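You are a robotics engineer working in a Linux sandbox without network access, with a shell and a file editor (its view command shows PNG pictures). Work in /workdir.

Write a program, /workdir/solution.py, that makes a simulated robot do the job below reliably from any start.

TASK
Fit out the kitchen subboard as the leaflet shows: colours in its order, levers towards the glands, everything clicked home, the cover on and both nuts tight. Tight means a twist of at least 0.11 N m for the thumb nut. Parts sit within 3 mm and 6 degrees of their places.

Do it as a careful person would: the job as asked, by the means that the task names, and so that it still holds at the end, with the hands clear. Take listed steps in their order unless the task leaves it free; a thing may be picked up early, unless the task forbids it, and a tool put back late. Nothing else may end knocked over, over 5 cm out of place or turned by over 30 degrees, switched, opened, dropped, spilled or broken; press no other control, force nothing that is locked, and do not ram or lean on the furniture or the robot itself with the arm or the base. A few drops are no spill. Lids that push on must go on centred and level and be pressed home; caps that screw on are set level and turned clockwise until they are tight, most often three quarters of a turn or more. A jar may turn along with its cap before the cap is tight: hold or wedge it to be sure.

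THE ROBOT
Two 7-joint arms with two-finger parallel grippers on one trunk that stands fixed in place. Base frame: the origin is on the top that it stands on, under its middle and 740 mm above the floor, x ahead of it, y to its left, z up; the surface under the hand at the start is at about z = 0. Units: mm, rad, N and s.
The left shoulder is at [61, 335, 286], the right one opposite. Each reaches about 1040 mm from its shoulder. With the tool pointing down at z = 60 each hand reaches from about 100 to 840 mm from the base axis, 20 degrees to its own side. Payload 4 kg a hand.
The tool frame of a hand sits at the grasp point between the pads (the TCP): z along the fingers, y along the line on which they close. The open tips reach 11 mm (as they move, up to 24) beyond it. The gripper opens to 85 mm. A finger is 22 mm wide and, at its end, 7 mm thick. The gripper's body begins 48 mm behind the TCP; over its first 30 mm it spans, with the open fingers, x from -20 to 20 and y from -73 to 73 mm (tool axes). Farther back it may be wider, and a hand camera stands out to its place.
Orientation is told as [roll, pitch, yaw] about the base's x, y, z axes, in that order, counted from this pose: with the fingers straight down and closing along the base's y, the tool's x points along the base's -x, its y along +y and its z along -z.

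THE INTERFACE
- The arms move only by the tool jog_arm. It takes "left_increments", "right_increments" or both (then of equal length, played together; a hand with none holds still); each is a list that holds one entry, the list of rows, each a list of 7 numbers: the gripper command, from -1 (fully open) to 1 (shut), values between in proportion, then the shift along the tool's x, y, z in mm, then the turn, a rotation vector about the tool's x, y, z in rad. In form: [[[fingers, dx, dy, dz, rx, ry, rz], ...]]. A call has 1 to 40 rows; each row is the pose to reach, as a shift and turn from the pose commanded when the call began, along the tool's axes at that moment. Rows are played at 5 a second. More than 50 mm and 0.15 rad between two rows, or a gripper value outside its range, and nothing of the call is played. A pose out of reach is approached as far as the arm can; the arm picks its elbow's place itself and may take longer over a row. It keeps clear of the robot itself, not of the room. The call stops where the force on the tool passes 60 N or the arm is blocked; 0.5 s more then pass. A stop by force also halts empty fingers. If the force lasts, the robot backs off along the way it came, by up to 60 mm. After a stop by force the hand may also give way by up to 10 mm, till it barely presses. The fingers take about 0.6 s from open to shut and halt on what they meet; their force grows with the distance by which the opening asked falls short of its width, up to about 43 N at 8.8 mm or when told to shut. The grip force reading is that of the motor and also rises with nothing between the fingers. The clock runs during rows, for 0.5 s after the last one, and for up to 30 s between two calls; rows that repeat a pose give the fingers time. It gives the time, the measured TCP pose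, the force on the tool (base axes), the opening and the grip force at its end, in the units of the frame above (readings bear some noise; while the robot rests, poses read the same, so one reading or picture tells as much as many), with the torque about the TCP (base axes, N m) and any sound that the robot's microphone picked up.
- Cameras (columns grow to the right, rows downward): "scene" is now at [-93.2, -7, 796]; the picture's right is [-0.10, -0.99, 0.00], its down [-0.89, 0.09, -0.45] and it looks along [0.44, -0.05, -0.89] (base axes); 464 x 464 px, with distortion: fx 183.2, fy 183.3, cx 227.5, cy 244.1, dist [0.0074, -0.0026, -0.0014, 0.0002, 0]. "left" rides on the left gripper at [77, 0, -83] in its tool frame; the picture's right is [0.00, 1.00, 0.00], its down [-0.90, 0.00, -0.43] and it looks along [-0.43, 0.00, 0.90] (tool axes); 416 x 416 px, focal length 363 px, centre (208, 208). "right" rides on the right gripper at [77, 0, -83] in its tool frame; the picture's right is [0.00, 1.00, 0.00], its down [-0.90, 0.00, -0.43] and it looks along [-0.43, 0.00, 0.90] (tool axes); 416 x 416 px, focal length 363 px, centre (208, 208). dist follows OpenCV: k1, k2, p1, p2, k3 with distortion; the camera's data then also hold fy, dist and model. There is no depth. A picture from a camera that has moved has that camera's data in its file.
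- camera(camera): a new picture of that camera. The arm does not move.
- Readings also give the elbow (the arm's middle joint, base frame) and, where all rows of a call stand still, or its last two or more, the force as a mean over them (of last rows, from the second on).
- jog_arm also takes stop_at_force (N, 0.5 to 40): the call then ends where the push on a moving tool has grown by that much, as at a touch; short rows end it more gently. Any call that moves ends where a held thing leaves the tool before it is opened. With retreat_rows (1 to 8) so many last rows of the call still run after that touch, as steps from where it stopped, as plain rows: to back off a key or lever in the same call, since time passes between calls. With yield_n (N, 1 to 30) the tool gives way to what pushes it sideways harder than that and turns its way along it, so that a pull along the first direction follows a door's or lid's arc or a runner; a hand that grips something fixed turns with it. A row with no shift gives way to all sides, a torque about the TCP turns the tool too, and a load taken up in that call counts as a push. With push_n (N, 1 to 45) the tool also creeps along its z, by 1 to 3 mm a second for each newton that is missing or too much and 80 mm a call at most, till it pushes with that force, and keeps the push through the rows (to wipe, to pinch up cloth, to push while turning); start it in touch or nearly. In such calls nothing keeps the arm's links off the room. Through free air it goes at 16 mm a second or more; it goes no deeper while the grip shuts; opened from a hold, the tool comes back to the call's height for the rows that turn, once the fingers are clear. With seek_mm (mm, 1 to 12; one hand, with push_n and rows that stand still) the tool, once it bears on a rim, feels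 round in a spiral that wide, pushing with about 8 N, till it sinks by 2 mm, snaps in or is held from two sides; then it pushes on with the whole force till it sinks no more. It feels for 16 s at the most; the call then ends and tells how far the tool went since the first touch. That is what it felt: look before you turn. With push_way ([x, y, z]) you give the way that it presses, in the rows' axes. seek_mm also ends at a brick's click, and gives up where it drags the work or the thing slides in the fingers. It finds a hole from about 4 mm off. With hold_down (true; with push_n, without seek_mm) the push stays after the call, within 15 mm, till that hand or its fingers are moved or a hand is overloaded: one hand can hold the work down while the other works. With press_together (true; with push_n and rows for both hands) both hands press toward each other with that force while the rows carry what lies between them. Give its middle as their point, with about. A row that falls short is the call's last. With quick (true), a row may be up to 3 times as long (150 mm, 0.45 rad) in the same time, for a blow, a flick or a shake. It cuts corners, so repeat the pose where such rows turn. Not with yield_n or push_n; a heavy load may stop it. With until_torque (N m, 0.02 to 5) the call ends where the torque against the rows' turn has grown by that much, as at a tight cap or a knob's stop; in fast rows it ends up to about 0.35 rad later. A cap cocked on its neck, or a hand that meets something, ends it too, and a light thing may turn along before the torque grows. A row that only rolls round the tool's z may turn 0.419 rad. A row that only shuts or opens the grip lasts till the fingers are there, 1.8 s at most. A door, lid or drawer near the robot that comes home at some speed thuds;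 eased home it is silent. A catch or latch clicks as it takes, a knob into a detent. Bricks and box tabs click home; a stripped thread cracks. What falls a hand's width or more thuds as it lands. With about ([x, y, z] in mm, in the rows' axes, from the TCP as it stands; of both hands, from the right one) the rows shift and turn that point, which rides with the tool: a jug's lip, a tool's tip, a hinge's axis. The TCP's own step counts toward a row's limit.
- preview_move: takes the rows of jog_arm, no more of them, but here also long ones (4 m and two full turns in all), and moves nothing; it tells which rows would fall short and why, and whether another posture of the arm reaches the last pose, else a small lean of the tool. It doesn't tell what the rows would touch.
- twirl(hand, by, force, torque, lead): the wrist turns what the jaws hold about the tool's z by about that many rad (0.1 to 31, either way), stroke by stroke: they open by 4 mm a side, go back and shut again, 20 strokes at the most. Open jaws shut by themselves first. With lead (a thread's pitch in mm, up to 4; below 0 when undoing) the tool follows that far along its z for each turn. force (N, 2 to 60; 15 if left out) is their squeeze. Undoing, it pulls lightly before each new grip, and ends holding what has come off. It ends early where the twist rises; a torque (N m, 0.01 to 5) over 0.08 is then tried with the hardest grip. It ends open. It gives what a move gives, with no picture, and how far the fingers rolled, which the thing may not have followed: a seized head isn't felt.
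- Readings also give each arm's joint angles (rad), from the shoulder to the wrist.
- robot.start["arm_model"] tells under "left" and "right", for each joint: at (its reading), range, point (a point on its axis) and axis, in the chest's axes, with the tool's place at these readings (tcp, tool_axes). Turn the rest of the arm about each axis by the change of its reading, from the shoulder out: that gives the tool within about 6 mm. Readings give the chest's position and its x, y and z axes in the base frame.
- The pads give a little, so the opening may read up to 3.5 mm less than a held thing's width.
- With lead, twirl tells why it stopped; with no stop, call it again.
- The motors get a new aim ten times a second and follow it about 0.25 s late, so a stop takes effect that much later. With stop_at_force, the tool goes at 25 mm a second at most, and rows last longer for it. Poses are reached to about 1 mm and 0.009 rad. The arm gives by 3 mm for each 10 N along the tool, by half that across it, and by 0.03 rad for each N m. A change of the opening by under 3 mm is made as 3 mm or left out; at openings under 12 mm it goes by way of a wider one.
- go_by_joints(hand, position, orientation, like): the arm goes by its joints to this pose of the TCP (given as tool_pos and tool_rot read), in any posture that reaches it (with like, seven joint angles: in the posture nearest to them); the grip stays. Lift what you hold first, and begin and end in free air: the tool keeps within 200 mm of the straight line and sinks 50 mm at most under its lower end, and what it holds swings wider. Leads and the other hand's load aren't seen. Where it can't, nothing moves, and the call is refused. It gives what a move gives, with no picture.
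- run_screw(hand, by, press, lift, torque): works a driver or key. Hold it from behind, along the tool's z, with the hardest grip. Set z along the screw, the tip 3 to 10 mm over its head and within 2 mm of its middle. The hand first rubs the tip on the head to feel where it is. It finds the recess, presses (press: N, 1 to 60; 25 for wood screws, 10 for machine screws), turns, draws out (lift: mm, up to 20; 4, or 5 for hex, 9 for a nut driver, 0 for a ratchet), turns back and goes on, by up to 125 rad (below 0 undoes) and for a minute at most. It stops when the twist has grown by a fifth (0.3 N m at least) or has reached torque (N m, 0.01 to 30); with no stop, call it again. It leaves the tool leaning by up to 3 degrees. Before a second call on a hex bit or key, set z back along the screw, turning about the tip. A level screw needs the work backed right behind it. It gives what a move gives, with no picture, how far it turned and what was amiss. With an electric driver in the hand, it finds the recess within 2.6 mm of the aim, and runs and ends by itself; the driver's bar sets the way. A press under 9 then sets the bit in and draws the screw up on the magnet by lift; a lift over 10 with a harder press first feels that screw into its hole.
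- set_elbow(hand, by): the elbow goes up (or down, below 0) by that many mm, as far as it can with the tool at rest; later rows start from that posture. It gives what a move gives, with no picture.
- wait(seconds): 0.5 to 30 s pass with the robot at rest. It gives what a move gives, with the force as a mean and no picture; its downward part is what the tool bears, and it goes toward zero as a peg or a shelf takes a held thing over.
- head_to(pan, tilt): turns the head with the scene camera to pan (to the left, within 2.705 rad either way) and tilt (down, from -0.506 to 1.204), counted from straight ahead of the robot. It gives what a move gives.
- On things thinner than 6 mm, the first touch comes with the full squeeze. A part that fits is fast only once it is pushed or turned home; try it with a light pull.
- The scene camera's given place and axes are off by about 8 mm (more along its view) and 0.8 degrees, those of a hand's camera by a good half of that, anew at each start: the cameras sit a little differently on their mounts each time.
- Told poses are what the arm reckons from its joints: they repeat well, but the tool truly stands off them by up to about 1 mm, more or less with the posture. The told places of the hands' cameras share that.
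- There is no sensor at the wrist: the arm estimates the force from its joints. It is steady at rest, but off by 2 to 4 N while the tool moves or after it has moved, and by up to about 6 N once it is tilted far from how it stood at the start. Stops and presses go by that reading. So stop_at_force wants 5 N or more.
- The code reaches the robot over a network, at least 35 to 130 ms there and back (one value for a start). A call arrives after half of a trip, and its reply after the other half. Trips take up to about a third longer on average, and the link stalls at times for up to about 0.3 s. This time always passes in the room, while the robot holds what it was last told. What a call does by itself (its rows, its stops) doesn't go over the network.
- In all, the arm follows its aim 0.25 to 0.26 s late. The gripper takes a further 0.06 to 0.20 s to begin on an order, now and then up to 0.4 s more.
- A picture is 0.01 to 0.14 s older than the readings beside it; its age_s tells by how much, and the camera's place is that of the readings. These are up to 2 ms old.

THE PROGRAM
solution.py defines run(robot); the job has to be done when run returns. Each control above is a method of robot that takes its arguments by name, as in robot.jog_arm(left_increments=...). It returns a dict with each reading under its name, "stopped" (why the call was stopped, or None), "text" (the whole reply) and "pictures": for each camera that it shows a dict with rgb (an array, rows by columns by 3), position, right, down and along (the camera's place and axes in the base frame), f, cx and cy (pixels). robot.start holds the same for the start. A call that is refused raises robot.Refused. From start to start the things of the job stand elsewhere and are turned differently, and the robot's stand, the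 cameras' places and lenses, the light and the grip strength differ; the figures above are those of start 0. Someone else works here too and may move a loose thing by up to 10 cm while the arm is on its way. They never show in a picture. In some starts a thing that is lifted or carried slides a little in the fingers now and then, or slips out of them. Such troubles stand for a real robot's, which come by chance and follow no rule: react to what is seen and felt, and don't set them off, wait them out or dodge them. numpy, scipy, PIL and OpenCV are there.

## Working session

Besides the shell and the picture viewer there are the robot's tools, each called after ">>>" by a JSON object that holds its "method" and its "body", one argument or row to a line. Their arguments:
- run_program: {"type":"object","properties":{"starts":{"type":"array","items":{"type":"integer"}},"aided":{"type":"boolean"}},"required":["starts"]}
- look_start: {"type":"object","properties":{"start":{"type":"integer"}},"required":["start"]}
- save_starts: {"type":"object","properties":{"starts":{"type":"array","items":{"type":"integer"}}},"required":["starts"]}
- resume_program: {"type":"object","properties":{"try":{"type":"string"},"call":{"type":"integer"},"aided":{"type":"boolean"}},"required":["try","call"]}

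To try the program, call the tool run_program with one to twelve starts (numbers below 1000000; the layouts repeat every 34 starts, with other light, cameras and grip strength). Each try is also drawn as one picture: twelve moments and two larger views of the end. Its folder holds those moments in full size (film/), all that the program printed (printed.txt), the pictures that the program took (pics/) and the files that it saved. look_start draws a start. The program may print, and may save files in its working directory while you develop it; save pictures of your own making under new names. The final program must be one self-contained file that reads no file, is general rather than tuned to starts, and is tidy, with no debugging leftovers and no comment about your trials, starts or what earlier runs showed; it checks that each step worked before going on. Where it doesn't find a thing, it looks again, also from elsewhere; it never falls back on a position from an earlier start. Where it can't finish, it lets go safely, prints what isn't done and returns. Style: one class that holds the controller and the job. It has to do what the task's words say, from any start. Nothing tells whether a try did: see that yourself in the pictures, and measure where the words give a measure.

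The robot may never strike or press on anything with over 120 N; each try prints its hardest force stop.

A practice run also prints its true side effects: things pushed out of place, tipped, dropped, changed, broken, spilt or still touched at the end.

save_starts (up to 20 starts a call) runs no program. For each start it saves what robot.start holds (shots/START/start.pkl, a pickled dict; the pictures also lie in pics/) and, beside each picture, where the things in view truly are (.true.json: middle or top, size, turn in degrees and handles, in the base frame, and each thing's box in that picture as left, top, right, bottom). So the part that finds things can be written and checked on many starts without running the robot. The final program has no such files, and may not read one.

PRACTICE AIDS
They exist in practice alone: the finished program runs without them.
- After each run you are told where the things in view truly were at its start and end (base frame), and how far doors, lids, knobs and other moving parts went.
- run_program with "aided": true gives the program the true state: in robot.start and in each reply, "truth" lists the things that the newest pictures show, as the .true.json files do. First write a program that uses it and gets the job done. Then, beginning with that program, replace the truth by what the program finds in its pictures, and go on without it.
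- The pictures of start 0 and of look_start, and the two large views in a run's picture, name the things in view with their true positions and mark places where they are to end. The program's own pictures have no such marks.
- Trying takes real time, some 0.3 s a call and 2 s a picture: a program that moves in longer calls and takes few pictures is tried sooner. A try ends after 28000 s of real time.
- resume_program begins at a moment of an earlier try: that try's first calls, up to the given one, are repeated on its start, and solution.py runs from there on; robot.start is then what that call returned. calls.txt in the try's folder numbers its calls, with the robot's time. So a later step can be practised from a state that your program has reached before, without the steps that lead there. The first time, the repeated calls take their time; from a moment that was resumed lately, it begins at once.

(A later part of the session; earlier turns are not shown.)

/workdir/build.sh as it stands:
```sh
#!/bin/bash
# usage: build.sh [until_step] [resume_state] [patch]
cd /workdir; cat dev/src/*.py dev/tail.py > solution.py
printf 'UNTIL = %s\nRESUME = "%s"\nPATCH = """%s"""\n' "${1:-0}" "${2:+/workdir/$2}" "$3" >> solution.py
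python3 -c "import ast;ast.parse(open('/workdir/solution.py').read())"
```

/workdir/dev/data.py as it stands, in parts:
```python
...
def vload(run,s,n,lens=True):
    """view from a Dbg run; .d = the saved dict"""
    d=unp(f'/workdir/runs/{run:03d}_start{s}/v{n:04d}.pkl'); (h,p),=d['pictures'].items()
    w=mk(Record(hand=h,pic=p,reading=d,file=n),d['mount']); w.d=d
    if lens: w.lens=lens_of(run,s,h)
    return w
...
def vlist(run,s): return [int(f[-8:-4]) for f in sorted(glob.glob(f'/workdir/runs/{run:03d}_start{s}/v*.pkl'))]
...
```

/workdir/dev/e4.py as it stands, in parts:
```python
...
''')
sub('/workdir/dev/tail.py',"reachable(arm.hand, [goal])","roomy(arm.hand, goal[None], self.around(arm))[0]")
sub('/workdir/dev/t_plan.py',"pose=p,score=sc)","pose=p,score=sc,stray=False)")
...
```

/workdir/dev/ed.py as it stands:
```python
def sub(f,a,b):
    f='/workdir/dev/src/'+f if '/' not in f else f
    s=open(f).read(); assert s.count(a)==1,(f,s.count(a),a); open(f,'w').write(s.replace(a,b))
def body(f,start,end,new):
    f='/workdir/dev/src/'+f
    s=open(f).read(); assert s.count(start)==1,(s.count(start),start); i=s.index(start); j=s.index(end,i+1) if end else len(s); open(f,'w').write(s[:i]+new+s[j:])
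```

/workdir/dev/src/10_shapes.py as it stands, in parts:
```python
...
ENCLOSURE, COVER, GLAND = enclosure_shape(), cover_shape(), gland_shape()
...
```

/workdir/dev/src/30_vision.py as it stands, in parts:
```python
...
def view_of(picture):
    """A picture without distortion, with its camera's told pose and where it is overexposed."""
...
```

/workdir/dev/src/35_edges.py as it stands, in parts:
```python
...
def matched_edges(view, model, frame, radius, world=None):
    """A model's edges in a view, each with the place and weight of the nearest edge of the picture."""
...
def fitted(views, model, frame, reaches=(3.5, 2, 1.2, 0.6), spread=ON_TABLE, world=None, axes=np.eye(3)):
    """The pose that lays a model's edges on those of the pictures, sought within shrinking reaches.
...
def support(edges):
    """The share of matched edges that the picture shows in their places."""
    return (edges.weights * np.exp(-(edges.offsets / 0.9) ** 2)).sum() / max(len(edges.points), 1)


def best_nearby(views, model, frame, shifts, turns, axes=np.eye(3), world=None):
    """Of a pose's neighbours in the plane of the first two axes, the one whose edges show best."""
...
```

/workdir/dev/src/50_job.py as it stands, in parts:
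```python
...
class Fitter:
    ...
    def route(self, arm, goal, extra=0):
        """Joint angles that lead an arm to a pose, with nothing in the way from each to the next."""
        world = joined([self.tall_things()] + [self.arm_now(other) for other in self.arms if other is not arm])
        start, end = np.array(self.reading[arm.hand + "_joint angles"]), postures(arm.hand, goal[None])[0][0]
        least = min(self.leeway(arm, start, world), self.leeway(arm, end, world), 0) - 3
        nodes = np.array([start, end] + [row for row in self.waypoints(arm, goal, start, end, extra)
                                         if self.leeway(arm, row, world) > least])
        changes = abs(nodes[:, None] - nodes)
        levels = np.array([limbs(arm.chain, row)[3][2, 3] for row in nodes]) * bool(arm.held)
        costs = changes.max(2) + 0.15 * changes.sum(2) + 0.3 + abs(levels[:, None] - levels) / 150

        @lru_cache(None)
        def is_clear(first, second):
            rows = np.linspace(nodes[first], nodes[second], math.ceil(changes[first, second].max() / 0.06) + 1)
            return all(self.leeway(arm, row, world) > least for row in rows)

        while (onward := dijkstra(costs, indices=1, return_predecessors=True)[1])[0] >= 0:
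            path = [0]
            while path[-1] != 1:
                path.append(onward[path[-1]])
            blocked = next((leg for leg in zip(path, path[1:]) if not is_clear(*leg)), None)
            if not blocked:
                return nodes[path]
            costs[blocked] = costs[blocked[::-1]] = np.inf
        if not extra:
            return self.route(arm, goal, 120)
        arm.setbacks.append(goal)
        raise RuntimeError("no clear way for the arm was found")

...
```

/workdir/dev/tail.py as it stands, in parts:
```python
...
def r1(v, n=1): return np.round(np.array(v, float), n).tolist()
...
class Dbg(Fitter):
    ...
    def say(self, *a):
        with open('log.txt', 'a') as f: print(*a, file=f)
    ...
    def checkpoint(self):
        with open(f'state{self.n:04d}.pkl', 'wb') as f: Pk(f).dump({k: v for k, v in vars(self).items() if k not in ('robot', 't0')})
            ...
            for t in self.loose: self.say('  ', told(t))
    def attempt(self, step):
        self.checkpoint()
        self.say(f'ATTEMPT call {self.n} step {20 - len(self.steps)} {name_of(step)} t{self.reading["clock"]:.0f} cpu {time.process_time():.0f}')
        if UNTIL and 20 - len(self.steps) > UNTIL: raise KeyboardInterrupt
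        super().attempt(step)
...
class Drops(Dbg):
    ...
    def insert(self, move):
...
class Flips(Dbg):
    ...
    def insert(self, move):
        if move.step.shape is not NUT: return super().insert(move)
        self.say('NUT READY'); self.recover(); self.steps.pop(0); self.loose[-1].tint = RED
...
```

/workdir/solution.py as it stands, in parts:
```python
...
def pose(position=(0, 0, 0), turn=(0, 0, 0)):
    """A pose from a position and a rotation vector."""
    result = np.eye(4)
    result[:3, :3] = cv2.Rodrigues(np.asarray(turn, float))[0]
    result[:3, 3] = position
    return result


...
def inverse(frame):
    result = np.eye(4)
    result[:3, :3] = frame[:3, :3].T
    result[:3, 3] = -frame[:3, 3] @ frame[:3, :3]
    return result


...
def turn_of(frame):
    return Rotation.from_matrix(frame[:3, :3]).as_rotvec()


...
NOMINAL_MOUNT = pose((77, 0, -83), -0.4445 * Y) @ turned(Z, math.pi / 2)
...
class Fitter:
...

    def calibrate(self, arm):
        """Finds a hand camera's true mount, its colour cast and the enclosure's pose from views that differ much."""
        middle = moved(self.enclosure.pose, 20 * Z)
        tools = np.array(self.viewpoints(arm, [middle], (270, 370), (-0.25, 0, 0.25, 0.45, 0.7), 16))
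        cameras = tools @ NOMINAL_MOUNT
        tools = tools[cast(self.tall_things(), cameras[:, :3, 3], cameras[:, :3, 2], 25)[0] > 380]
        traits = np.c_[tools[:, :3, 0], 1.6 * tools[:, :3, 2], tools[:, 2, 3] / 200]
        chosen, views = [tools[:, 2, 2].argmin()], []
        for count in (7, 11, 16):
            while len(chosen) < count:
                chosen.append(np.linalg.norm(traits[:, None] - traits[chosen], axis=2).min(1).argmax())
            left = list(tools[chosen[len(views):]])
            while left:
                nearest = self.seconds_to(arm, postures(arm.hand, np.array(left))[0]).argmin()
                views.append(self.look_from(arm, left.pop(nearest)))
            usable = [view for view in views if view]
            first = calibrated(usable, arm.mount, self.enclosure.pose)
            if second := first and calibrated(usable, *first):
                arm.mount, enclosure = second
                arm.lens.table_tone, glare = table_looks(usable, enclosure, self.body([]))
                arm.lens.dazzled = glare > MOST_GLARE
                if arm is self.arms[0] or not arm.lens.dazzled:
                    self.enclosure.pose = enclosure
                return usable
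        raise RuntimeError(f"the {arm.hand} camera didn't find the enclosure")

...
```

View /tmp/a.png

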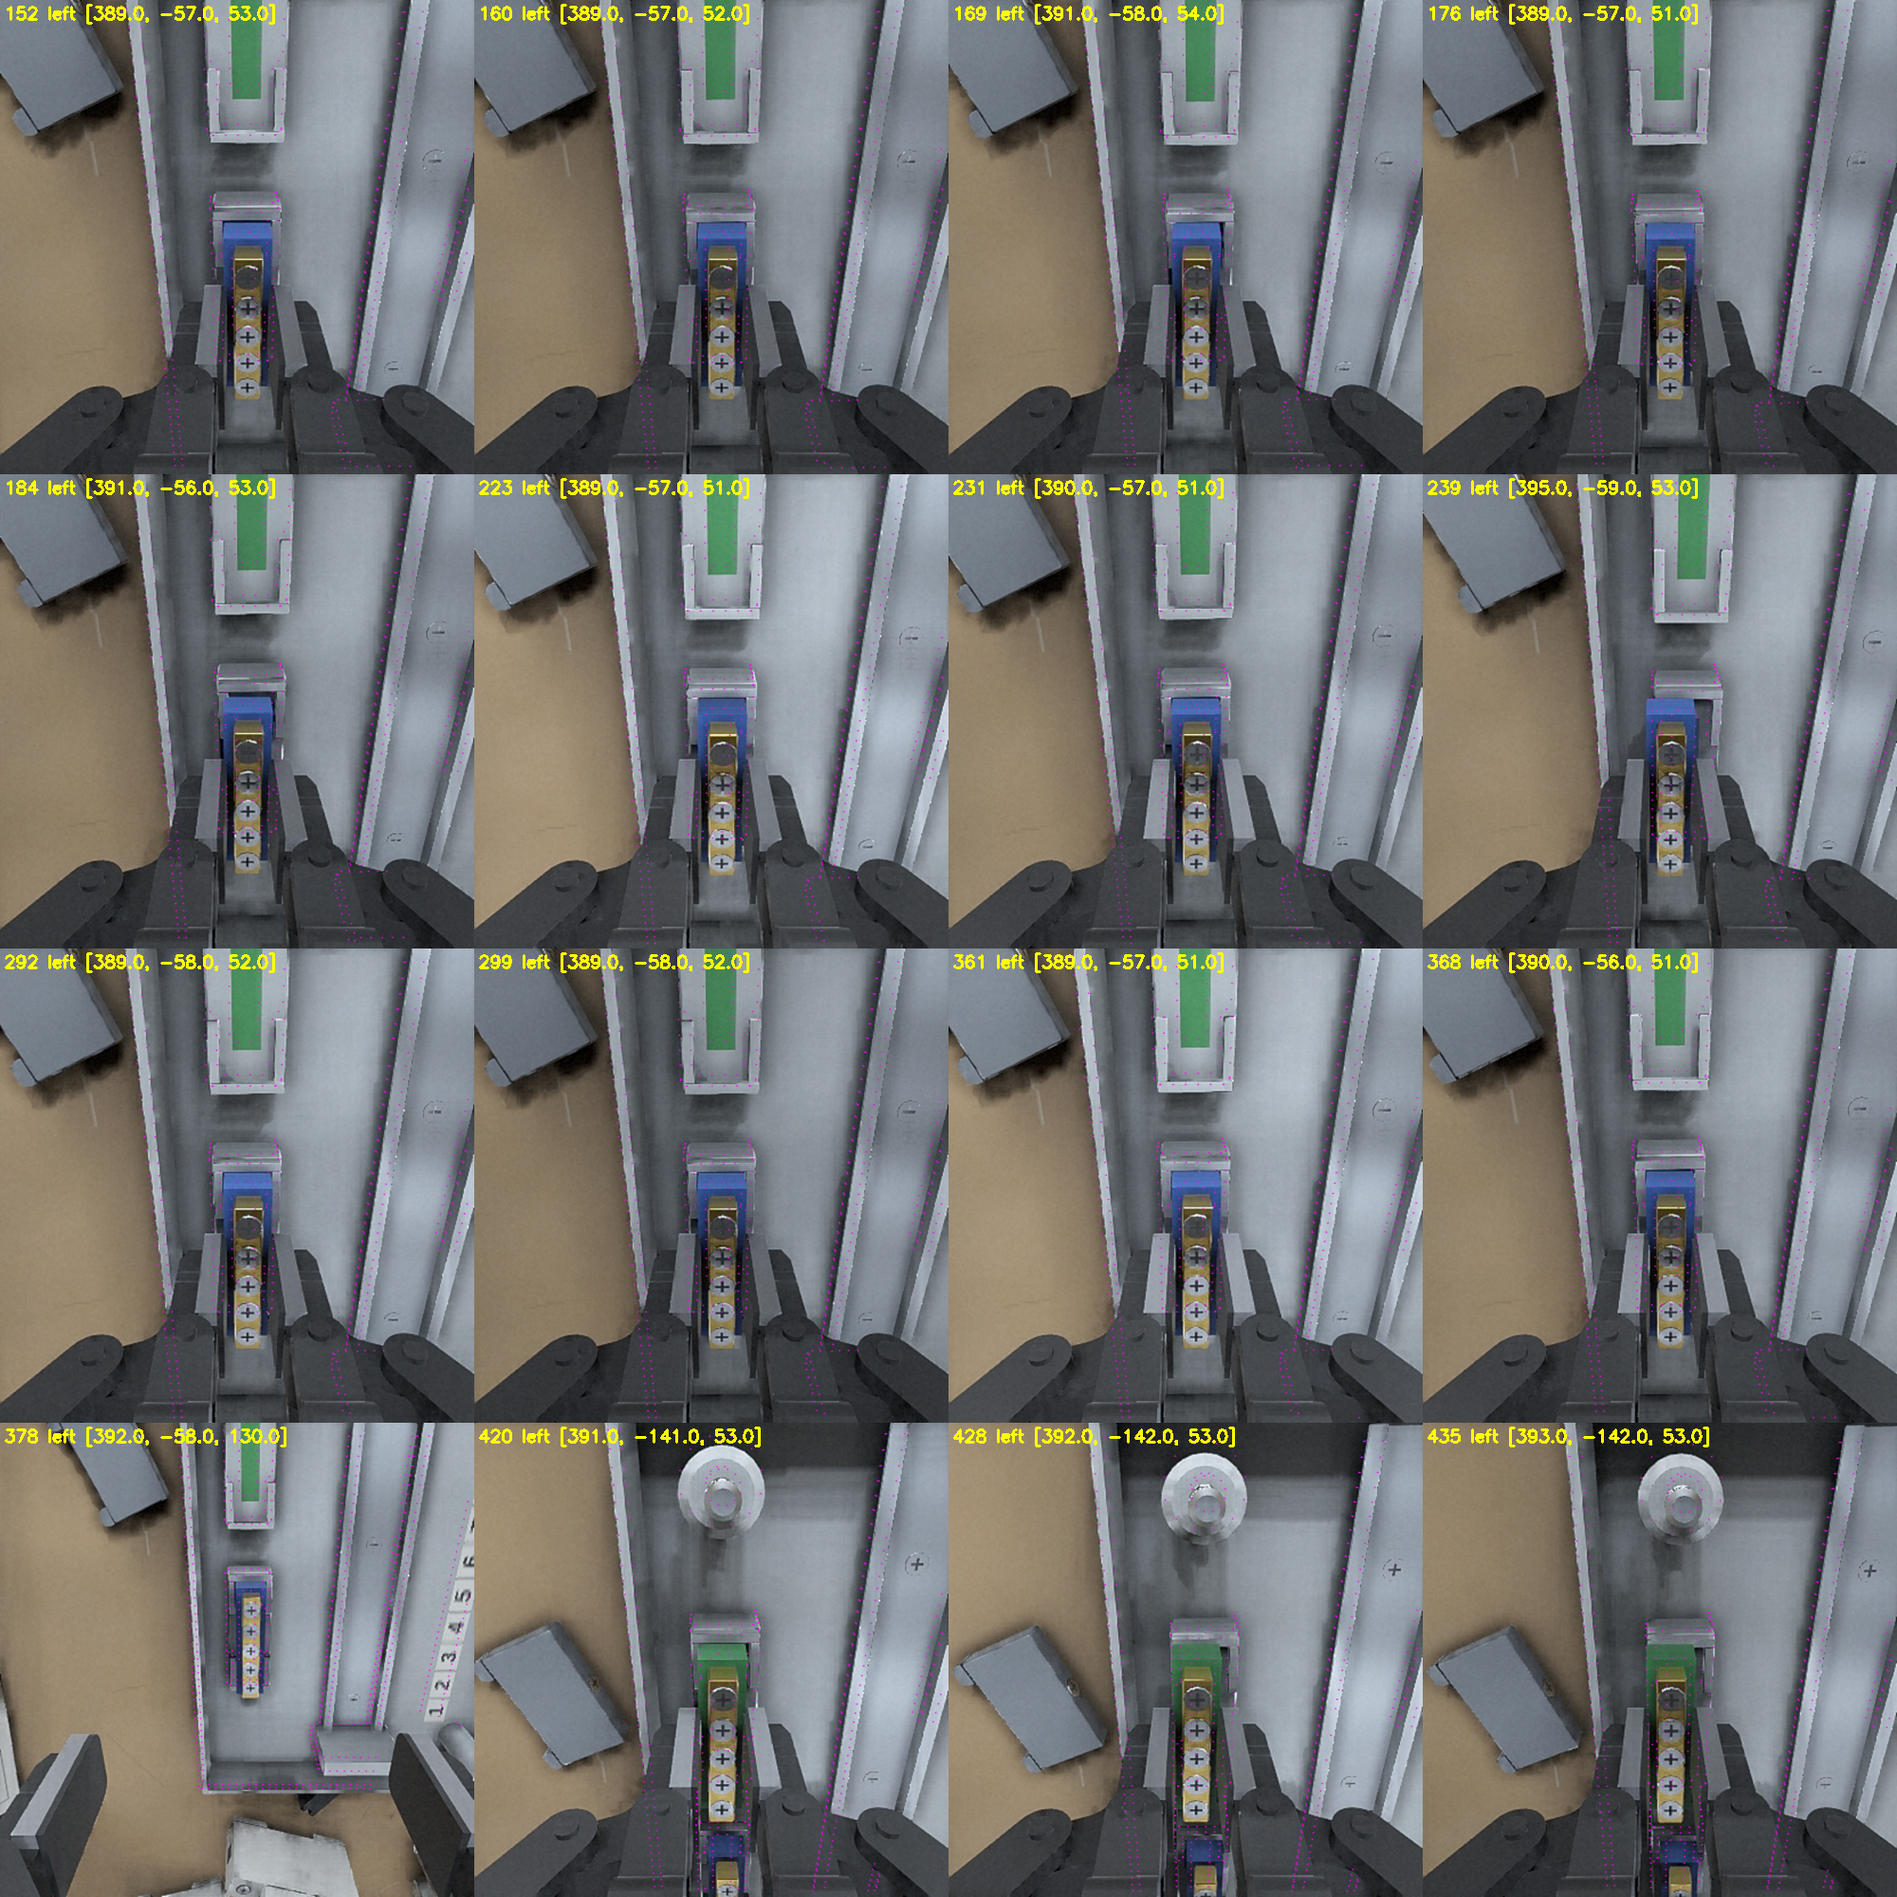

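```bash
cd /workdir/dev; export OMP_NUM_THREADS=1; cat t_fingers.py | head -40; ls -d ../runs/*/ | sed 's/_start.*//' | uniq -c | tr '\n' ' '; for d in ../runs/0[23]*; do [ -f $d/log.txt ] && grep -h SURVEY $d/log.txt | sed "s#.*enc#$(basename $d)#; s/missing.*//"; done | tr '\n' ' '
```

```text
from data import *
cases=pickle.load(open('held_cases.pk','rb')); part=int(sys.argv[1]); rng=np.random.default_rng(part)
if len(sys.argv)>2: exec(open(sys.argv[2]).read())
def setup(w):
    f=of_view(w); h=w.d['held']
    world=joined([grown(placed(w.tool,hand_model(round(h.width)).fingers),.7),f.body(f.loose)])
    w.robot=NO_ROBOT; return world
def truth(w,m,h):
    ts=[t for t in w.d.get('truth') or [] if math.dist(t['centre'],m)<16 and NAMES.get(t['name'],(0,))[0] is h.shape]
    return moved(inverse(w.tool),ts[0]['centre']) if ts else None
res=[]
for c in cases[part::2]:
    if len(c['ns'])<2: continue
    ws=[vload(c['run'],c['s'],n) for n in c['ns']]; worlds=[setup(w) for w in ws]; h=ws[1].d['held']; base=h.pose
    looks=photographed(ws[0],h.shape,ws[0].tool@base,worlds[0]); t0=truth(ws[0],moved(ws[0].tool@base,h.shape.middle),h); m0=moved(base,h.shape.middle)
    for w,world in list(zip(ws,worlds))[1:]:
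        fr=inverse(w.tool)@found_in_fingers(w,looks,w.tool@base,world); sh=moved(fr,h.shape.middle)-m0; tn=np.degrees(turn_of(fr@inverse(base)))[1]
        t=truth(w,moved(w.tool@base,h.shape.middle),h); ts=None if t is None else t-(m0 if t0 is None else t0)
        if np.linalg.norm(sh)>.8 or abs(tn)>1 or ts is not None and t0 is not None and np.linalg.norm(ts[[0,2]])>1.5: print(f"{c['run']}:{c['s']}:{w.file}",c['name'],len(looks.edges[0]),'est',r1(sh[[0,2]]),r1(tn),'true',None if ts is None else r1(ts[[0,2]]),'' if t0 is not None else '(abs)')
        # made-up slide: start from a wrong pose
        k=rng.uniform(.3,1); off=pose(w.tool[2,:3]*(1,0,1)*rng.uniform(1,8)+X*rng.normal(0,.7),Y*k*rng.uniform(-.15,.15)*(.2 if h.shape is COVER else 1))
        g=inverse(w.tool)@found_in_fingers(w,looks,w.tool@off@fr,world)
        e=moved(g,h.shape.middle)-moved(fr,h.shape.middle); res.append((h.shape.name,abs(e[0]),abs(e[2]),abs(np.degrees(turn_of(g@inverse(fr)))[1])))
pickle.dump(res,open(f'/tmp/res{part}.pk','wb'))
      1 ../runs/002       1 ../runs/003       1 ../runs/004       1 ../runs/005       1 ../runs/006       1 ../runs/007       1 ../runs/008       1 ../runs/009       1 ../runs/010       1 ../runs/011       4 ../runs/012      12 ../runs/013       6 ../runs/014       6 ../runs/015       4 ../runs/016      10 ../runs/017       6 ../runs/018       8 ../runs/019       8 ../runs/020       1 ../runs/021       8 ../runs/022       8 ../runs/023       1 ../runs/024       4 ../runs/025       8 ../runs/026       1 ../runs/027       8 ../runs/028       8 ../runs/029       8 ../runs/031       8 ../runs/032 020_start34 [327.2, -99.8, -1.0]  020_start35 [327.6, -100.3, -0.2]  020_start37 [327.4, -0.0, -0.3]  020_start38 [277.1, -49.9, 0.1]  020_start39 [326.7, -100.0, -0.3]  020_start43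 [327.0, -300.3, 0.3]  020_start50 [326.7, -100.1, 0.7]  020_start53 [327.0, 99.9, -0.0]  022_start68 [327.3, -100.5, -0.2]  022_start69 [327.7, -100.9, -0.5]  022_start71 [327.3, 0.1, -0.3]  022_start72 [277.3, -49.9, -0.9]  022_start73 [326.8, -100.0, 0.7]  022_start77 [326.7, -300.3, 0.9]  022_start84 [326.6, -100.0, -0.1]  022_start87 [327.1, 100.1, -0.3]  023_start104 [326.8, -100.1, -0.1]  023_start108 [327.0, -300.0, 0.3]  023_start109 [326.6, 100.5, 0.4]  023_start110 [327.0, 200.1, 0.3]  023_start112 [277.0, -150.5, 0.6]  023_start113 [326.6, 51.2, -1.4]  023_start114 [327.8, 301.2, -0.1]  023_start115 [327.1, 301.0, 0.8]  025_start36 [325.7, -100.2, 0.1]  025_start41 [327.0, 100.2, -0.0]  025_start46 [326.9, 299.9, 0.1]  025_start51 [372.8, 192.9, -0.1]  026_start136 [326.6, -100.1, 0.2]  026_start137 [327.7, -99.9, -1.2]  026_start139 [326.8, 0.2, -0.0]  026_start141 [327.5, -100.1, 0.4]  026_start143 [326.8, 99.9, 0.2]  026_start147 [326.3, 50.3, -0.5]  026_start150 [327.4, 200.3, -0.9]  026_start152 [327.2, -100.1, 0.3]  028_start150 [327.4, 200.2, -1.3]  028_start174 [276.8, -49.8, -0.1]  028_start179 [327.0, -299.8, -0.3]  028_start183 [326.7, 300.1, -0.7]  028_start185 [327.1, -100.4, 0.1]  028_start187 [372.5, 192.8, 0.2]  028_start188 [326.9, -99.9, -0.0]  028_start189 [327.2, 100.2, -0.1]  031_start21 [327.3, 100.3, -0.0]  031_start26 [326.9, -100.1, -0.2]  031_start54 [327.0, 100.2, -0.3]  031_start56 [326.6, 0.2, 0.2]  031_start57 [372.6, 263.6, 0.1]  031_start58 [326.9, -99.6, -0.1]  031_start59 [326.9, -299.9, 0.1]  031_start61 [327.2, -200.1, -0.4]  
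```

```bash
cd /workdir; cp solution.py dev/keep/solution_032.py; python3 - <<'E'
import sys; sys.path.insert(0,'/workdir/dev')
from ed import *
sub('/workdir/dev/tail.py','''    def attempt(self, step):
        self.checkpoint()''','''    def calibrate(self, arm):
        v = super().calibrate(arm); d = inverse(NOMINAL_MOUNT) @ arm.mount
        self.say('CAL', arm.hand, len(v), 'enc', r1(self.enclosure.pose[:3, 3], 2), 'tilt', r1(np.degrees(self.enclosure.pose[2, :2]), 2), 'mount', r1(arm.mount[:3, 3] - NOMINAL_MOUNT[:3, 3], 2), r1(np.degrees(turn_of(d)), 2)); return v
    def attempt(self, step):
        self.checkpoint()''')
E
./build.sh 6; tail -22 dev/tail.py
```

```text
                    model.ups = (up,); self.spots_tried = []
                    try: move = next(filter(None, (self.staging(model, t, self.arms, GRASPS[model.name]) for t in things)), None)
                    finally: model.ups = old
                    require(move, 'no flip'); self.say('FLIP', self.n); self.pick(move); self.put_down(move); things = self.loose[-1:]
            except TROUBLES as e: self.say('FLIP failed', e); self.recover()
        self.loose = [t for t in self.loose if t.shape not in (GLAND, NUT)]
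        self.steps = self.steps[2:6] + self.steps[-2:]; self.say('FLIPPED', self.n)
    def insert(self, move):
        if move.step.shape is not NUT: return super().insert(move)
        self.say('NUT READY'); self.recover(); self.steps.pop(0); self.loose[-1].tint = RED
def run(robot):
    t = time.time()
    if RESUME:
        cls = Drops if 'drops' in PATCH else Dbg; f = cls.__new__(cls); f.robot = robot
        vars(f).update(Un(open(RESUME, 'rb')).load()); f.reading.update(robot.start)
        exec(PATCH.replace('drops', ''))
    else: f = {'drops': Drops, 'flips': Flips}.get(PATCH, Dbg)(robot)
    try: f.run()
    except KeyboardInterrupt: pass
    except Exception: f.say(traceback.format_exc()); print(traceback.format_exc()[-500:])
    f.checkpoint()
    print('left', len(f.steps), 'troubles', f.trouble, 'calls', f.n, 'pictures', f.shots, 'real', round(time.time() - t), 'cpu', round(time.process_time()))
```

>>> {"method": "run_program", "body": {
  "starts": [230,30],
  "aided": true
}}

```text
start 230: the program ran to its end; ended at 780 s after 322 calls; force stops 0; side effects: none; picture: runs/033_start230/film.png
truly, at the start (base frame, mm): cable gland middle [251.0, -319.0, 10.0], turned 83.0 degrees; cable gland middle [86.0, -43.0, 10.0], turned 107.0 degrees; cable gland middle [422.0, -275.0, 10.0], turned -169.0 degrees; cable gland middle [343.0, 56.0, 10.0], turned 52.0 degrees; board cover middle [306.0, -477.0, 23.0], turned -17.0 degrees; red main switch middle [432.0, 361.0, 18.0], turned 132.0 degrees; black safety module middle [335.0, 416.0, 18.0], turned 94.0 degrees; green breaker middle [337.0, 215.0, 38.0], turned -103.0 degrees; green breaker middle [104.0, 85.0, 38.0], turned -50.0 degrees; blue breaker middle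 [362.0, 110.0, 38.0], turned -108.0 degrees; blue breaker middle [162.0, 253.0, 38.0], turned -94.0 degrees; blue breaker middle [447.0, 175.0, 38.0], turned -70.0 degrees; orange breaker middle [225.0, 110.0, 38.0], turned -87.0 degrees; yellow breaker middle [372.0, 269.0, 38.0], turned -91.0 degrees; yellow breaker middle [218.0, 158.0, 38.0], turned -84.0 degrees; end bracket middle [453.0, -140.0, 5.0], turned -156.0 degrees
truly, at the end (base frame, mm): cable gland middle [239.0, -37.0, 20.0], turned 90.0 degrees; cable gland middle [239.0, -121.0, 20.0], turned 90.0 degrees; cable gland middle [239.0, -79.0, 20.0], turned -90.0 degrees; cable gland middle [239.0, -163.0, 20.0], turned -90.0 degrees; board cover middle [306.0, -477.0, 23.0], turned -17.0 degrees; red main switch middle [327.0, -10.0, 45.0], turned -90.0 degrees; black safety module middle [335.0, 416.0, 18.0], turned 94.0 degrees; green breaker middle [337.0, 215.0, 38.0], turned -103.0 degrees; green breaker middle [104.0, 85.0, 38.0], turned -50.0 degrees; blue breaker middle [362.0, 110.0, 38.0], turned -108.0 degrees; blue breaker middle [162.0, 253.0, 38.0], turned -94.0 degrees; blue breaker middle [447.0, 175.0, 38.0], turned -70.0 degrees; orange breaker middle [225.0, 110.0, 38.0], turned -87.0 degrees; yellow breaker middle [372.0, 269.0, 38.0], turned -91.0 degrees; yellow breaker middle [218.0, 158.0, 38.0], turned -84.0 degrees; end bracket middle [453.0, -140.0, 5.0], turned -156.0 degrees
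left 13 troubles 0 calls 322 pictures 79 real 776 cpu 183

start 30: the program ran to its end; ended at 776 s after 299 calls; force stops 0; side effects: none; picture: runs/033_start30/film.png
truly, at the start (base frame, mm): cable gland middle [140.0, -155.0, 10.0], turned -67.0 degrees; cable gland middle [177.0, -349.0, 10.0], turned 7.0 degrees; cable gland middle [162.0, -61.0, 10.0], turned -86.0 degrees; cable gland middle [225.0, -101.0, 10.0], turned -63.0 degrees; board cover middle [209.0, -576.0, 23.0], turned 137.0 degrees; red main switch middle [114.0, 51.0, 18.0], turned -89.0 degrees; black safety module middle [324.0, 276.0, 18.0], turned -41.0 degrees; green breaker middle [370.0, 99.0, 38.0], turned -90.0 degrees; green breaker middle [245.0, 46.0, 38.0], turned -81.0 degrees; blue breaker middle [361.0, -17.0, 38.0], turned -71.0 degrees; blue breaker middle [197.0, 149.0, 38.0], turned -112.0 degrees; blue breaker middle [375.0, 37.0, 38.0], turned -83.0 degrees; orange breaker middle [260.0, -12.0, 38.0], turned -87.0 degrees; yellow breaker middle [318.0, 163.0, 38.0], turned -77.0 degrees; yellow breaker middle [232.0, 100.0, 38.0], turned -90.0 degrees; end bracket middle [506.0, 78.0, 5.0], turned -29.0 degrees
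truly, at the end (base frame, mm): cable gland middle [239.0, -137.0, 20.0], turned -90.0 degrees; cable gland middle [239.0, -221.0, 20.0], turned -90.0 degrees; cable gland middle [239.0, -179.0, 20.0], turned -90.0 degrees; cable gland middle [239.0, -263.0, 20.0], turned 90.0 degrees; board cover middle [209.0, -576.0, 23.0], turned 137.0 degrees; red main switch middle [327.0, -110.0, 45.0], turned -90.0 degrees; black safety module middle [324.0, 276.0, 18.0], turned -41.0 degrees; green breaker middle [370.0, 99.0, 38.0], turned -90.0 degrees; green breaker middle [245.0, 46.0, 38.0], turned -81.0 degrees; blue breaker middle [361.0, -17.0, 38.0], turned -71.0 degrees; blue breaker middle [197.0, 149.0, 38.0], turned -112.0 degrees; blue breaker middle [375.0, 37.0, 38.0], turned -83.0 degrees; orange breaker middle [260.0, -12.0, 38.0], turned -87.0 degrees; yellow breaker middle [318.0, 163.0, 38.0], turned -77.0 degrees; yellow breaker middle [232.0, 100.0, 38.0], turned -90.0 degrees; end bracket middle [506.0, 78.0, 5.0], turned -29.0 degrees
left 13 troubles 1 calls 299 pictures 73 real 778 cpu 204
```

```bash
cd /workdir; for s in 230 30; do echo == $s; grep -n "CAL\|SURVEY\|ATTEMPT\|PICK\|TROUBLE\|enclosure\|snap" runs/033_start$s/log.txt | cut -c1-170; done
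```

```text
== 230
18:CAL left 7 enc [326.86, -100.03, 0.04] tilt [-0.03, -0.05] mount [2.71, -3.21, -3.16] [-0.54, 0.07, 0.15]
36:CAL right 7 enc [328.49, -99.82, -2.28] tilt [-0.1, 0.08] mount [-1.22, 2.73, -1.29] [-0.22, 0.06, -0.08]
76:SURVEY 223.1 pictures 26 cpu 116 enc [328.5, -99.8, -2.3] missing []
97:ATTEMPT call 66 step 0 blue bar t223 cpu 116
98: PICK right blue bar@[225.6, 343.8, 6.9] yaw-144 up[0.0, 1.0, 0.0] s0.65 w56 tilt 8>8 cost 45 open 72 to [478.0, 5.0, 9.0]
120:ATTEMPT call 83 step 0 blue bar t280 cpu 126
121: PICK left blue bar@[469.0, -0.6, 7.0] yaw-60 up[-0.0, 1.0, 0.0] s1.00 w56 tilt 30>60 cost 69 open 72 to [551.0, 319.0, 2.0]
144:ATTEMPT call 101 step 0 blue bar t331 cpu 131
145: PICK left blue bar@[550.8, 319.0, 10.6] yaw180 up[0.0, 0.0, 1.0] s1.00 w14 tilt 0>0 cost 11 open 30 SEAT
160:    enclosure [-0.27, -0.93, -0.01] [0.0, -0.0, 0.04]
164:    enclosure [-0.16, -0.49, -0.02] [-0.0, -0.0, -0.02]
175:    enclosure [-0.31, -0.79, -0.01] [-0.0, -0.0, 0.0]
184:   125 t377 l jog 9r [0.0, 0.0, 0.0] {'push_n': 35} -> [389.2, -57.5, 50.1] F [-9.0, 11.0, 36.0] w 14.0 heard=snap
194:ATTEMPT call 132 step 1 green bar t384 cpu 135
195: PICK left green bar@[605.4, 149.9, 7.0] yaw-132 up[-0.0, 1.0, 0.0] s0.65 w56 tilt 30>60 cost 81 open 72 to [590.0, 119.0, 2.0]
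215:ATTEMPT call 147 step 1 green bar t431 cpu 140
216: PICK left green bar@[589.7, 118.7, 10.6] yaw0 up[0.0, 0.0, 1.0] s1.00 w56 tilt 8>7 cost 20 open 72 SEAT
232:    enclosure [-0.1, 0.14, -0.0] [0.0, -0.01, -0.05]
236:    enclosure [-0.02, -0.08, 0.0] [-0.0, 0.0, 0.03]
247:    enclosure [-0.27, -0.09, -0.01] [-0.0, 0.0, 0.01]
256:   172 t484 l jog 9r [0.0, 0.0, 0.0] {'push_n': 25} -> [392.1, -142.0, 45.3] F [-6.0, 8.0, 24.0] w 56.0 heard=snap
269:ATTEMPT call 181 step 2 gland t494 cpu 147
270: PICK left gland@[250.8, -318.9, 10.0] yaw83 up[-0.0, 0.0, 1.0] s0.70 w11 tilt 0>0 cost 6 open 27 SEAT
285:    enclosure [-0.95, -0.94, 0.04] [0.0, 0.0, 0.12]
290:    enclosure [0.2, -0.97, 0.01] [-0.0, -0.0, 0.05]
305:ATTEMPT call 202 step 3 gland t540 cpu 154
306: PICK left gland@[421.9, -275.1, 9.9] yaw11 up[0.0, -0.0, 1.0] s0.73 w11 tilt 8>8 cost 8 open 27 SEAT
321:    enclosure [-0.32, -1.0, 0.03] [0.0, -0.0, 0.12]
326:    enclosure [0.01, -0.81, 0.02] [-0.0, 0.0, -0.04]
339:ATTEMPT call 222 step 4 gland t584 cpu 162
340: PICK left gland@[87.8, -40.3, 9.8] yaw105 up[-0.0, 0.0, 1.0] s0.44 w11 tilt 7>8 cost 9 open 27 SEAT
355:    enclosure [-0.21, -0.75, 0.03] [0.0, -0.0, 0.09]
360:    enclosure [-0.04, -0.55, 0.02] [-0.0, -0.0, -0.01]
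373:ATTEMPT call 242 step 5 gland t622 cpu 168
374: PICK left gland@[343.3, 55.5, 10.0] yaw51 up[-0.0, 0.0, 1.0] s0.59 w11 tilt 3>3 cost 16 open 22 SEAT
389:    enclosure [0.11, -0.4, 0.01] [0.0, -0.0, 0.09]
394:    enclosure [0.2, -0.47, 0.02] [0.0, -0.0, 0.03]
409:ATTEMPT call 263 step 6 red module t669 cpu 173
410: PICK left red module@[431.8, 360.3, 17.5] yaw-135 up[1.0, 0.0, 0.0] s0.77 w45 tilt 37>52 cost 48 open 61 to [590.0, 239.0, 2.0]
434:ATTEMPT call 280 step 6 red module t713 cpu 178
435: PICK left red module@[590.4, 238.7, 38.0] yaw-120 up[0.0, 0.0, 1.0] s1.00 w36 tilt 0>0 cost 4 open 52 SEAT
452:    enclosure [-0.4, -0.71, -0.01] [-0.0, 0.0, 0.1]
457:    enclosure [-0.59, 0.19, 0.0] [0.0, 0.0, 0.01]
473:    enclosure [-0.57, 0.19, 0.01] [0.0, 0.0, 0.03]
484:    enclosure [-0.5, 0.48, 0.01] [0.0, 0.0, 0.01]
495:    enclosure [-0.54, 0.56, 0.01] [0.0, 0.0, 0.01]
504:   316 t773 l jog 9r [0.0, 0.0, 0.0] {'push_n': 25} -> [326.2, -9.9, 75.1] F [-1.0, 6.0, 23.0] w 35.6 heard=snap
513:ATTEMPT call 322 step 7 black module t780 cpu 183
== 30
21:CAL left 7 enc [326.72, -199.93, -0.13] tilt [-0.01, -0.03] mount [2.09, -1.3, 1.92] [-0.12, -0.07, 0.84]
39:CAL right 7 enc [328.02, -200.1, -1.25] tilt [-0.06, 0.07] mount [0.72, -0.63, -3.78] [0.18, -0.35, -0.25]
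62:SURVEY 186.7 pictures 21 cpu 111 enc [328.0, -200.1, -1.2] missing []
83:ATTEMPT call 53 step 0 blue bar t187 cpu 111
84: PICK left blue bar@[504.0, 212.8, 7.0] yaw-178 up[0.0, 1.0, 0.0] s0.59 w56 tilt 30>60 cost 59 open 72 to [548.0, -20.0, 2.0]
106:ATTEMPT call 70 step 0 blue bar t243 cpu 116
107: PICK left blue bar@[547.8, -19.8, 10.6] yaw-30 up[0.0, 0.0, 1.0] s1.00 w14 tilt 8>7 cost 12 open 30 SEAT
122:    enclosure [-0.35, -1.29, 0.06] [-0.01, 0.0, -0.04]
126:    enclosure [-0.22, -1.29, 0.04] [-0.0, 0.0, 0.03]
133:   87 t283 l jog 9r [0.0, 0.0, 0.0] {'push_n': 35} -> [389.0, -157.2, 47.7] F [-9.0, 13.0, 36.0] w 13.9 heard=snap
143:ATTEMPT call 94 step 1 green bar t291 cpu 119
144: PICK left green bar@[600.8, 115.0, 7.0] yaw-175 up[-0.0, 1.0, 0.0] s0.72 w56 tilt 30>60 cost 57 open 72 to [508.0, -20.0, 2.0]
164:ATTEMPT call 109 step 1 green bar t336 cpu 124
165: PICK left green bar@[507.8, -19.9, 10.6] yaw-30 up[0.0, 0.0, 1.0] s1.00 w14 tilt 8>7 cost 12 open 30 SEAT
180:    enclosure [-0.01, -1.2, 0.05] [-0.0, -0.0, -0.02]
184:    enclosure [-0.06, -0.83, -0.01] [-0.0, 0.0, -0.05]
189:   125 t374 l jog 9r [0.0, 0.0, 0.0] {'push_n': 25} -> [388.9, -240.7, 47.9] F [-9.0, 13.0, 25.0] w 13.9 heard=snap
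199:ATTEMPT call 132 step 2 gland t382 cpu 129
200: PICK left gland@[139.8, -154.7, 10.0] yaw113 up[-0.0, 0.0, 1.0] s0.77 w11 tilt 0>0 cost 5 open 27 SEAT
215:    enclosure [-0.52, -0.68, 0.04] [0.0, 0.01, -0.03]
220:    enclosure [-0.02, -0.61, 0.03] [-0.0, 0.0, -0.04]
236:ATTEMPT call 154 step 3 gland t425 cpu 135
237: PICK left gland@[162.4, -60.2, 9.8] yaw94 up[0.0, 0.0, 1.0] s0.66 w11 tilt 3>3 cost 5 open 27 SEAT
252:    enclosure [-0.11, -0.96, 0.03] [0.0, 0.0, -0.13]
257:    enclosure [-0.14, -0.89, 0.03] [-0.0, 0.0, -0.05]
270:ATTEMPT call 174 step 4 gland t463 cpu 141
271: PICK left gland@[178.4, -348.9, 9.5] yaw8 up[-0.0, -0.0, 1.0] s0.65 w11 tilt 8>8 cost 8 open 27 SEAT
286:    enclosure [-0.12, -0.83, 0.03] [0.0, 0.0, -0.14]
291:    enclosure [-0.06, -0.78, 0.01] [-0.0, 0.0, -0.1]
307:ATTEMPT call 196 step 5 gland t511 cpu 146
308: PICK left gland@[225.4, -100.9, 9.8] yaw117 up[-0.0, -0.0, 1.0] s0.63 w30 tilt 0>0 cost 21 open 46 ROUGH
328:ATTEMPT call 211 step 5 gland t580 cpu 180
329: PICK left gland@[507.3, -19.2, 10.0] yaw105 up[-0.0, 0.0, 1.0] s0.67 w11 tilt 0>0 cost 5 open 27 SEAT
344:    enclosure [-0.24, -0.91, 0.02] [0.0, 0.0, -0.16]
349:    enclosure [-0.02, -0.6, 0.02] [0.0, -0.0, -0.09]
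365:ATTEMPT call 233 step 6 red module t624 cpu 184
366: PICK left red module@[114.6, 51.1, 17.5] yaw132 up[1.0, -0.0, 0.0] s0.64 w49 tilt 7>8 cost 38 open 65 to [566.0, 253.0, 20.0]
386:ATTEMPT call 246 step 6 red module t660 cpu 193
387: PICK left red module@[547.5, 220.2, 17.8] yaw60 up[1.0, 0.0, 0.0] s1.00 w45 tilt 60>30 cost 38 open 61 SEAT
400:TROUBLE the red module slipped out
407:ATTEMPT call 259 step 6 red module t690 cpu 196
408: PICK left red module@[542.7, 183.1, 17.7] yaw-141 up[1.0, 0.0, -0.0] s0.66 w45 tilt 38>52 cost 46 open 61 to [588.0, 20.0, 2.0]
430:ATTEMPT call 274 step 6 red module t729 cpu 200
431: PICK left red module@[587.7, 20.2, 38.0] yaw90 up[0.0, 0.0, 1.0] s1.00 w36 tilt 0>0 cost 4 open 52 SEAT
448:    enclosure [-0.76, -0.96, 0.03] [0.0, 0.0, -0.03]
453:    enclosure [-0.72, -0.82, 0.02] [-0.0, 0.0, -0.01]
462:   292 t769 l jog 9r [0.0, 0.0, 0.0] {'push_n': 25} -> [327.4, -109.9, 75.0] F [-4.0, 8.0, 24.0] w 35.6 heard=snap
472:ATTEMPT call 299 step 7 black module t776 cpu 204
```

```bash
cd /workdir/dev; export OMP_NUM_THREADS=1; cat > mk_cal.py <<'E'
from data import *
import re
out={}
dirs=[d for d in sorted(glob.glob('/workdir/runs/0[23]*')) if os.path.exists(d+'/log.txt') and 'SURVEY' in open(d+'/log.txt').read()]
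for d in dirs[int(sys.argv[1])::2]:
    run,s=map(int,re.findall(r'(\d+)_start(\d+)',d)[0]); L=vlist(run,s)[:14]
    try: W=[vload(run,s,n,False) for n in L]
    except Exception as e: print(run,s,'skip',repr(e)[:80]); continue
    if [w.hand for w in W]!=['left']*7+['right']*7: print(run,s,'hands'); continue
    enc=W[0].d['enc'].pose; rec=[]
    later=vload(run,s,vlist(run,s)[20],False).d['enc'].pose
    for w in W:
        (h,p),=w.d['pictures'].items(); w.camera=view_of(p)['camera'] if False else view_of(p).camera
        told_mount=inverse(w.tool)@w.camera
        frame=best_nearby([w],ENCLOSURE,later,np.arange(-26,27,2),np.radians(np.arange(-5,6)))
        frame=fitted([w],ENCLOSURE,frame,(4,3,2,1),np.array([10,10,10,.02,.02,.05]))
        frame=fitted([w],ENCLOSURE,frame,(1.5,1),np.array([10,10,10,.02,.02,.05]))
        e=matched_edges(w,ENCLOSURE,frame,1.5)
        rec.append(dict(hand=w.hand,tool=w.tool,camera=w.camera,focal=w.focal,centre=w.centre,edges=vars(e),support=support(e),joints=w.d[w.hand+'_joint angles']))
    out[run,s]=(enc,later,rec)
pickle.dump(out,open(f'/tmp/cal{sys.argv[1]}.pk','wb')); print(len(out))
E
(python3 mk_cal.py 0 & python3 mk_cal.py 1; wait) 2>&1 | tail -30
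```

```text
27
27
```

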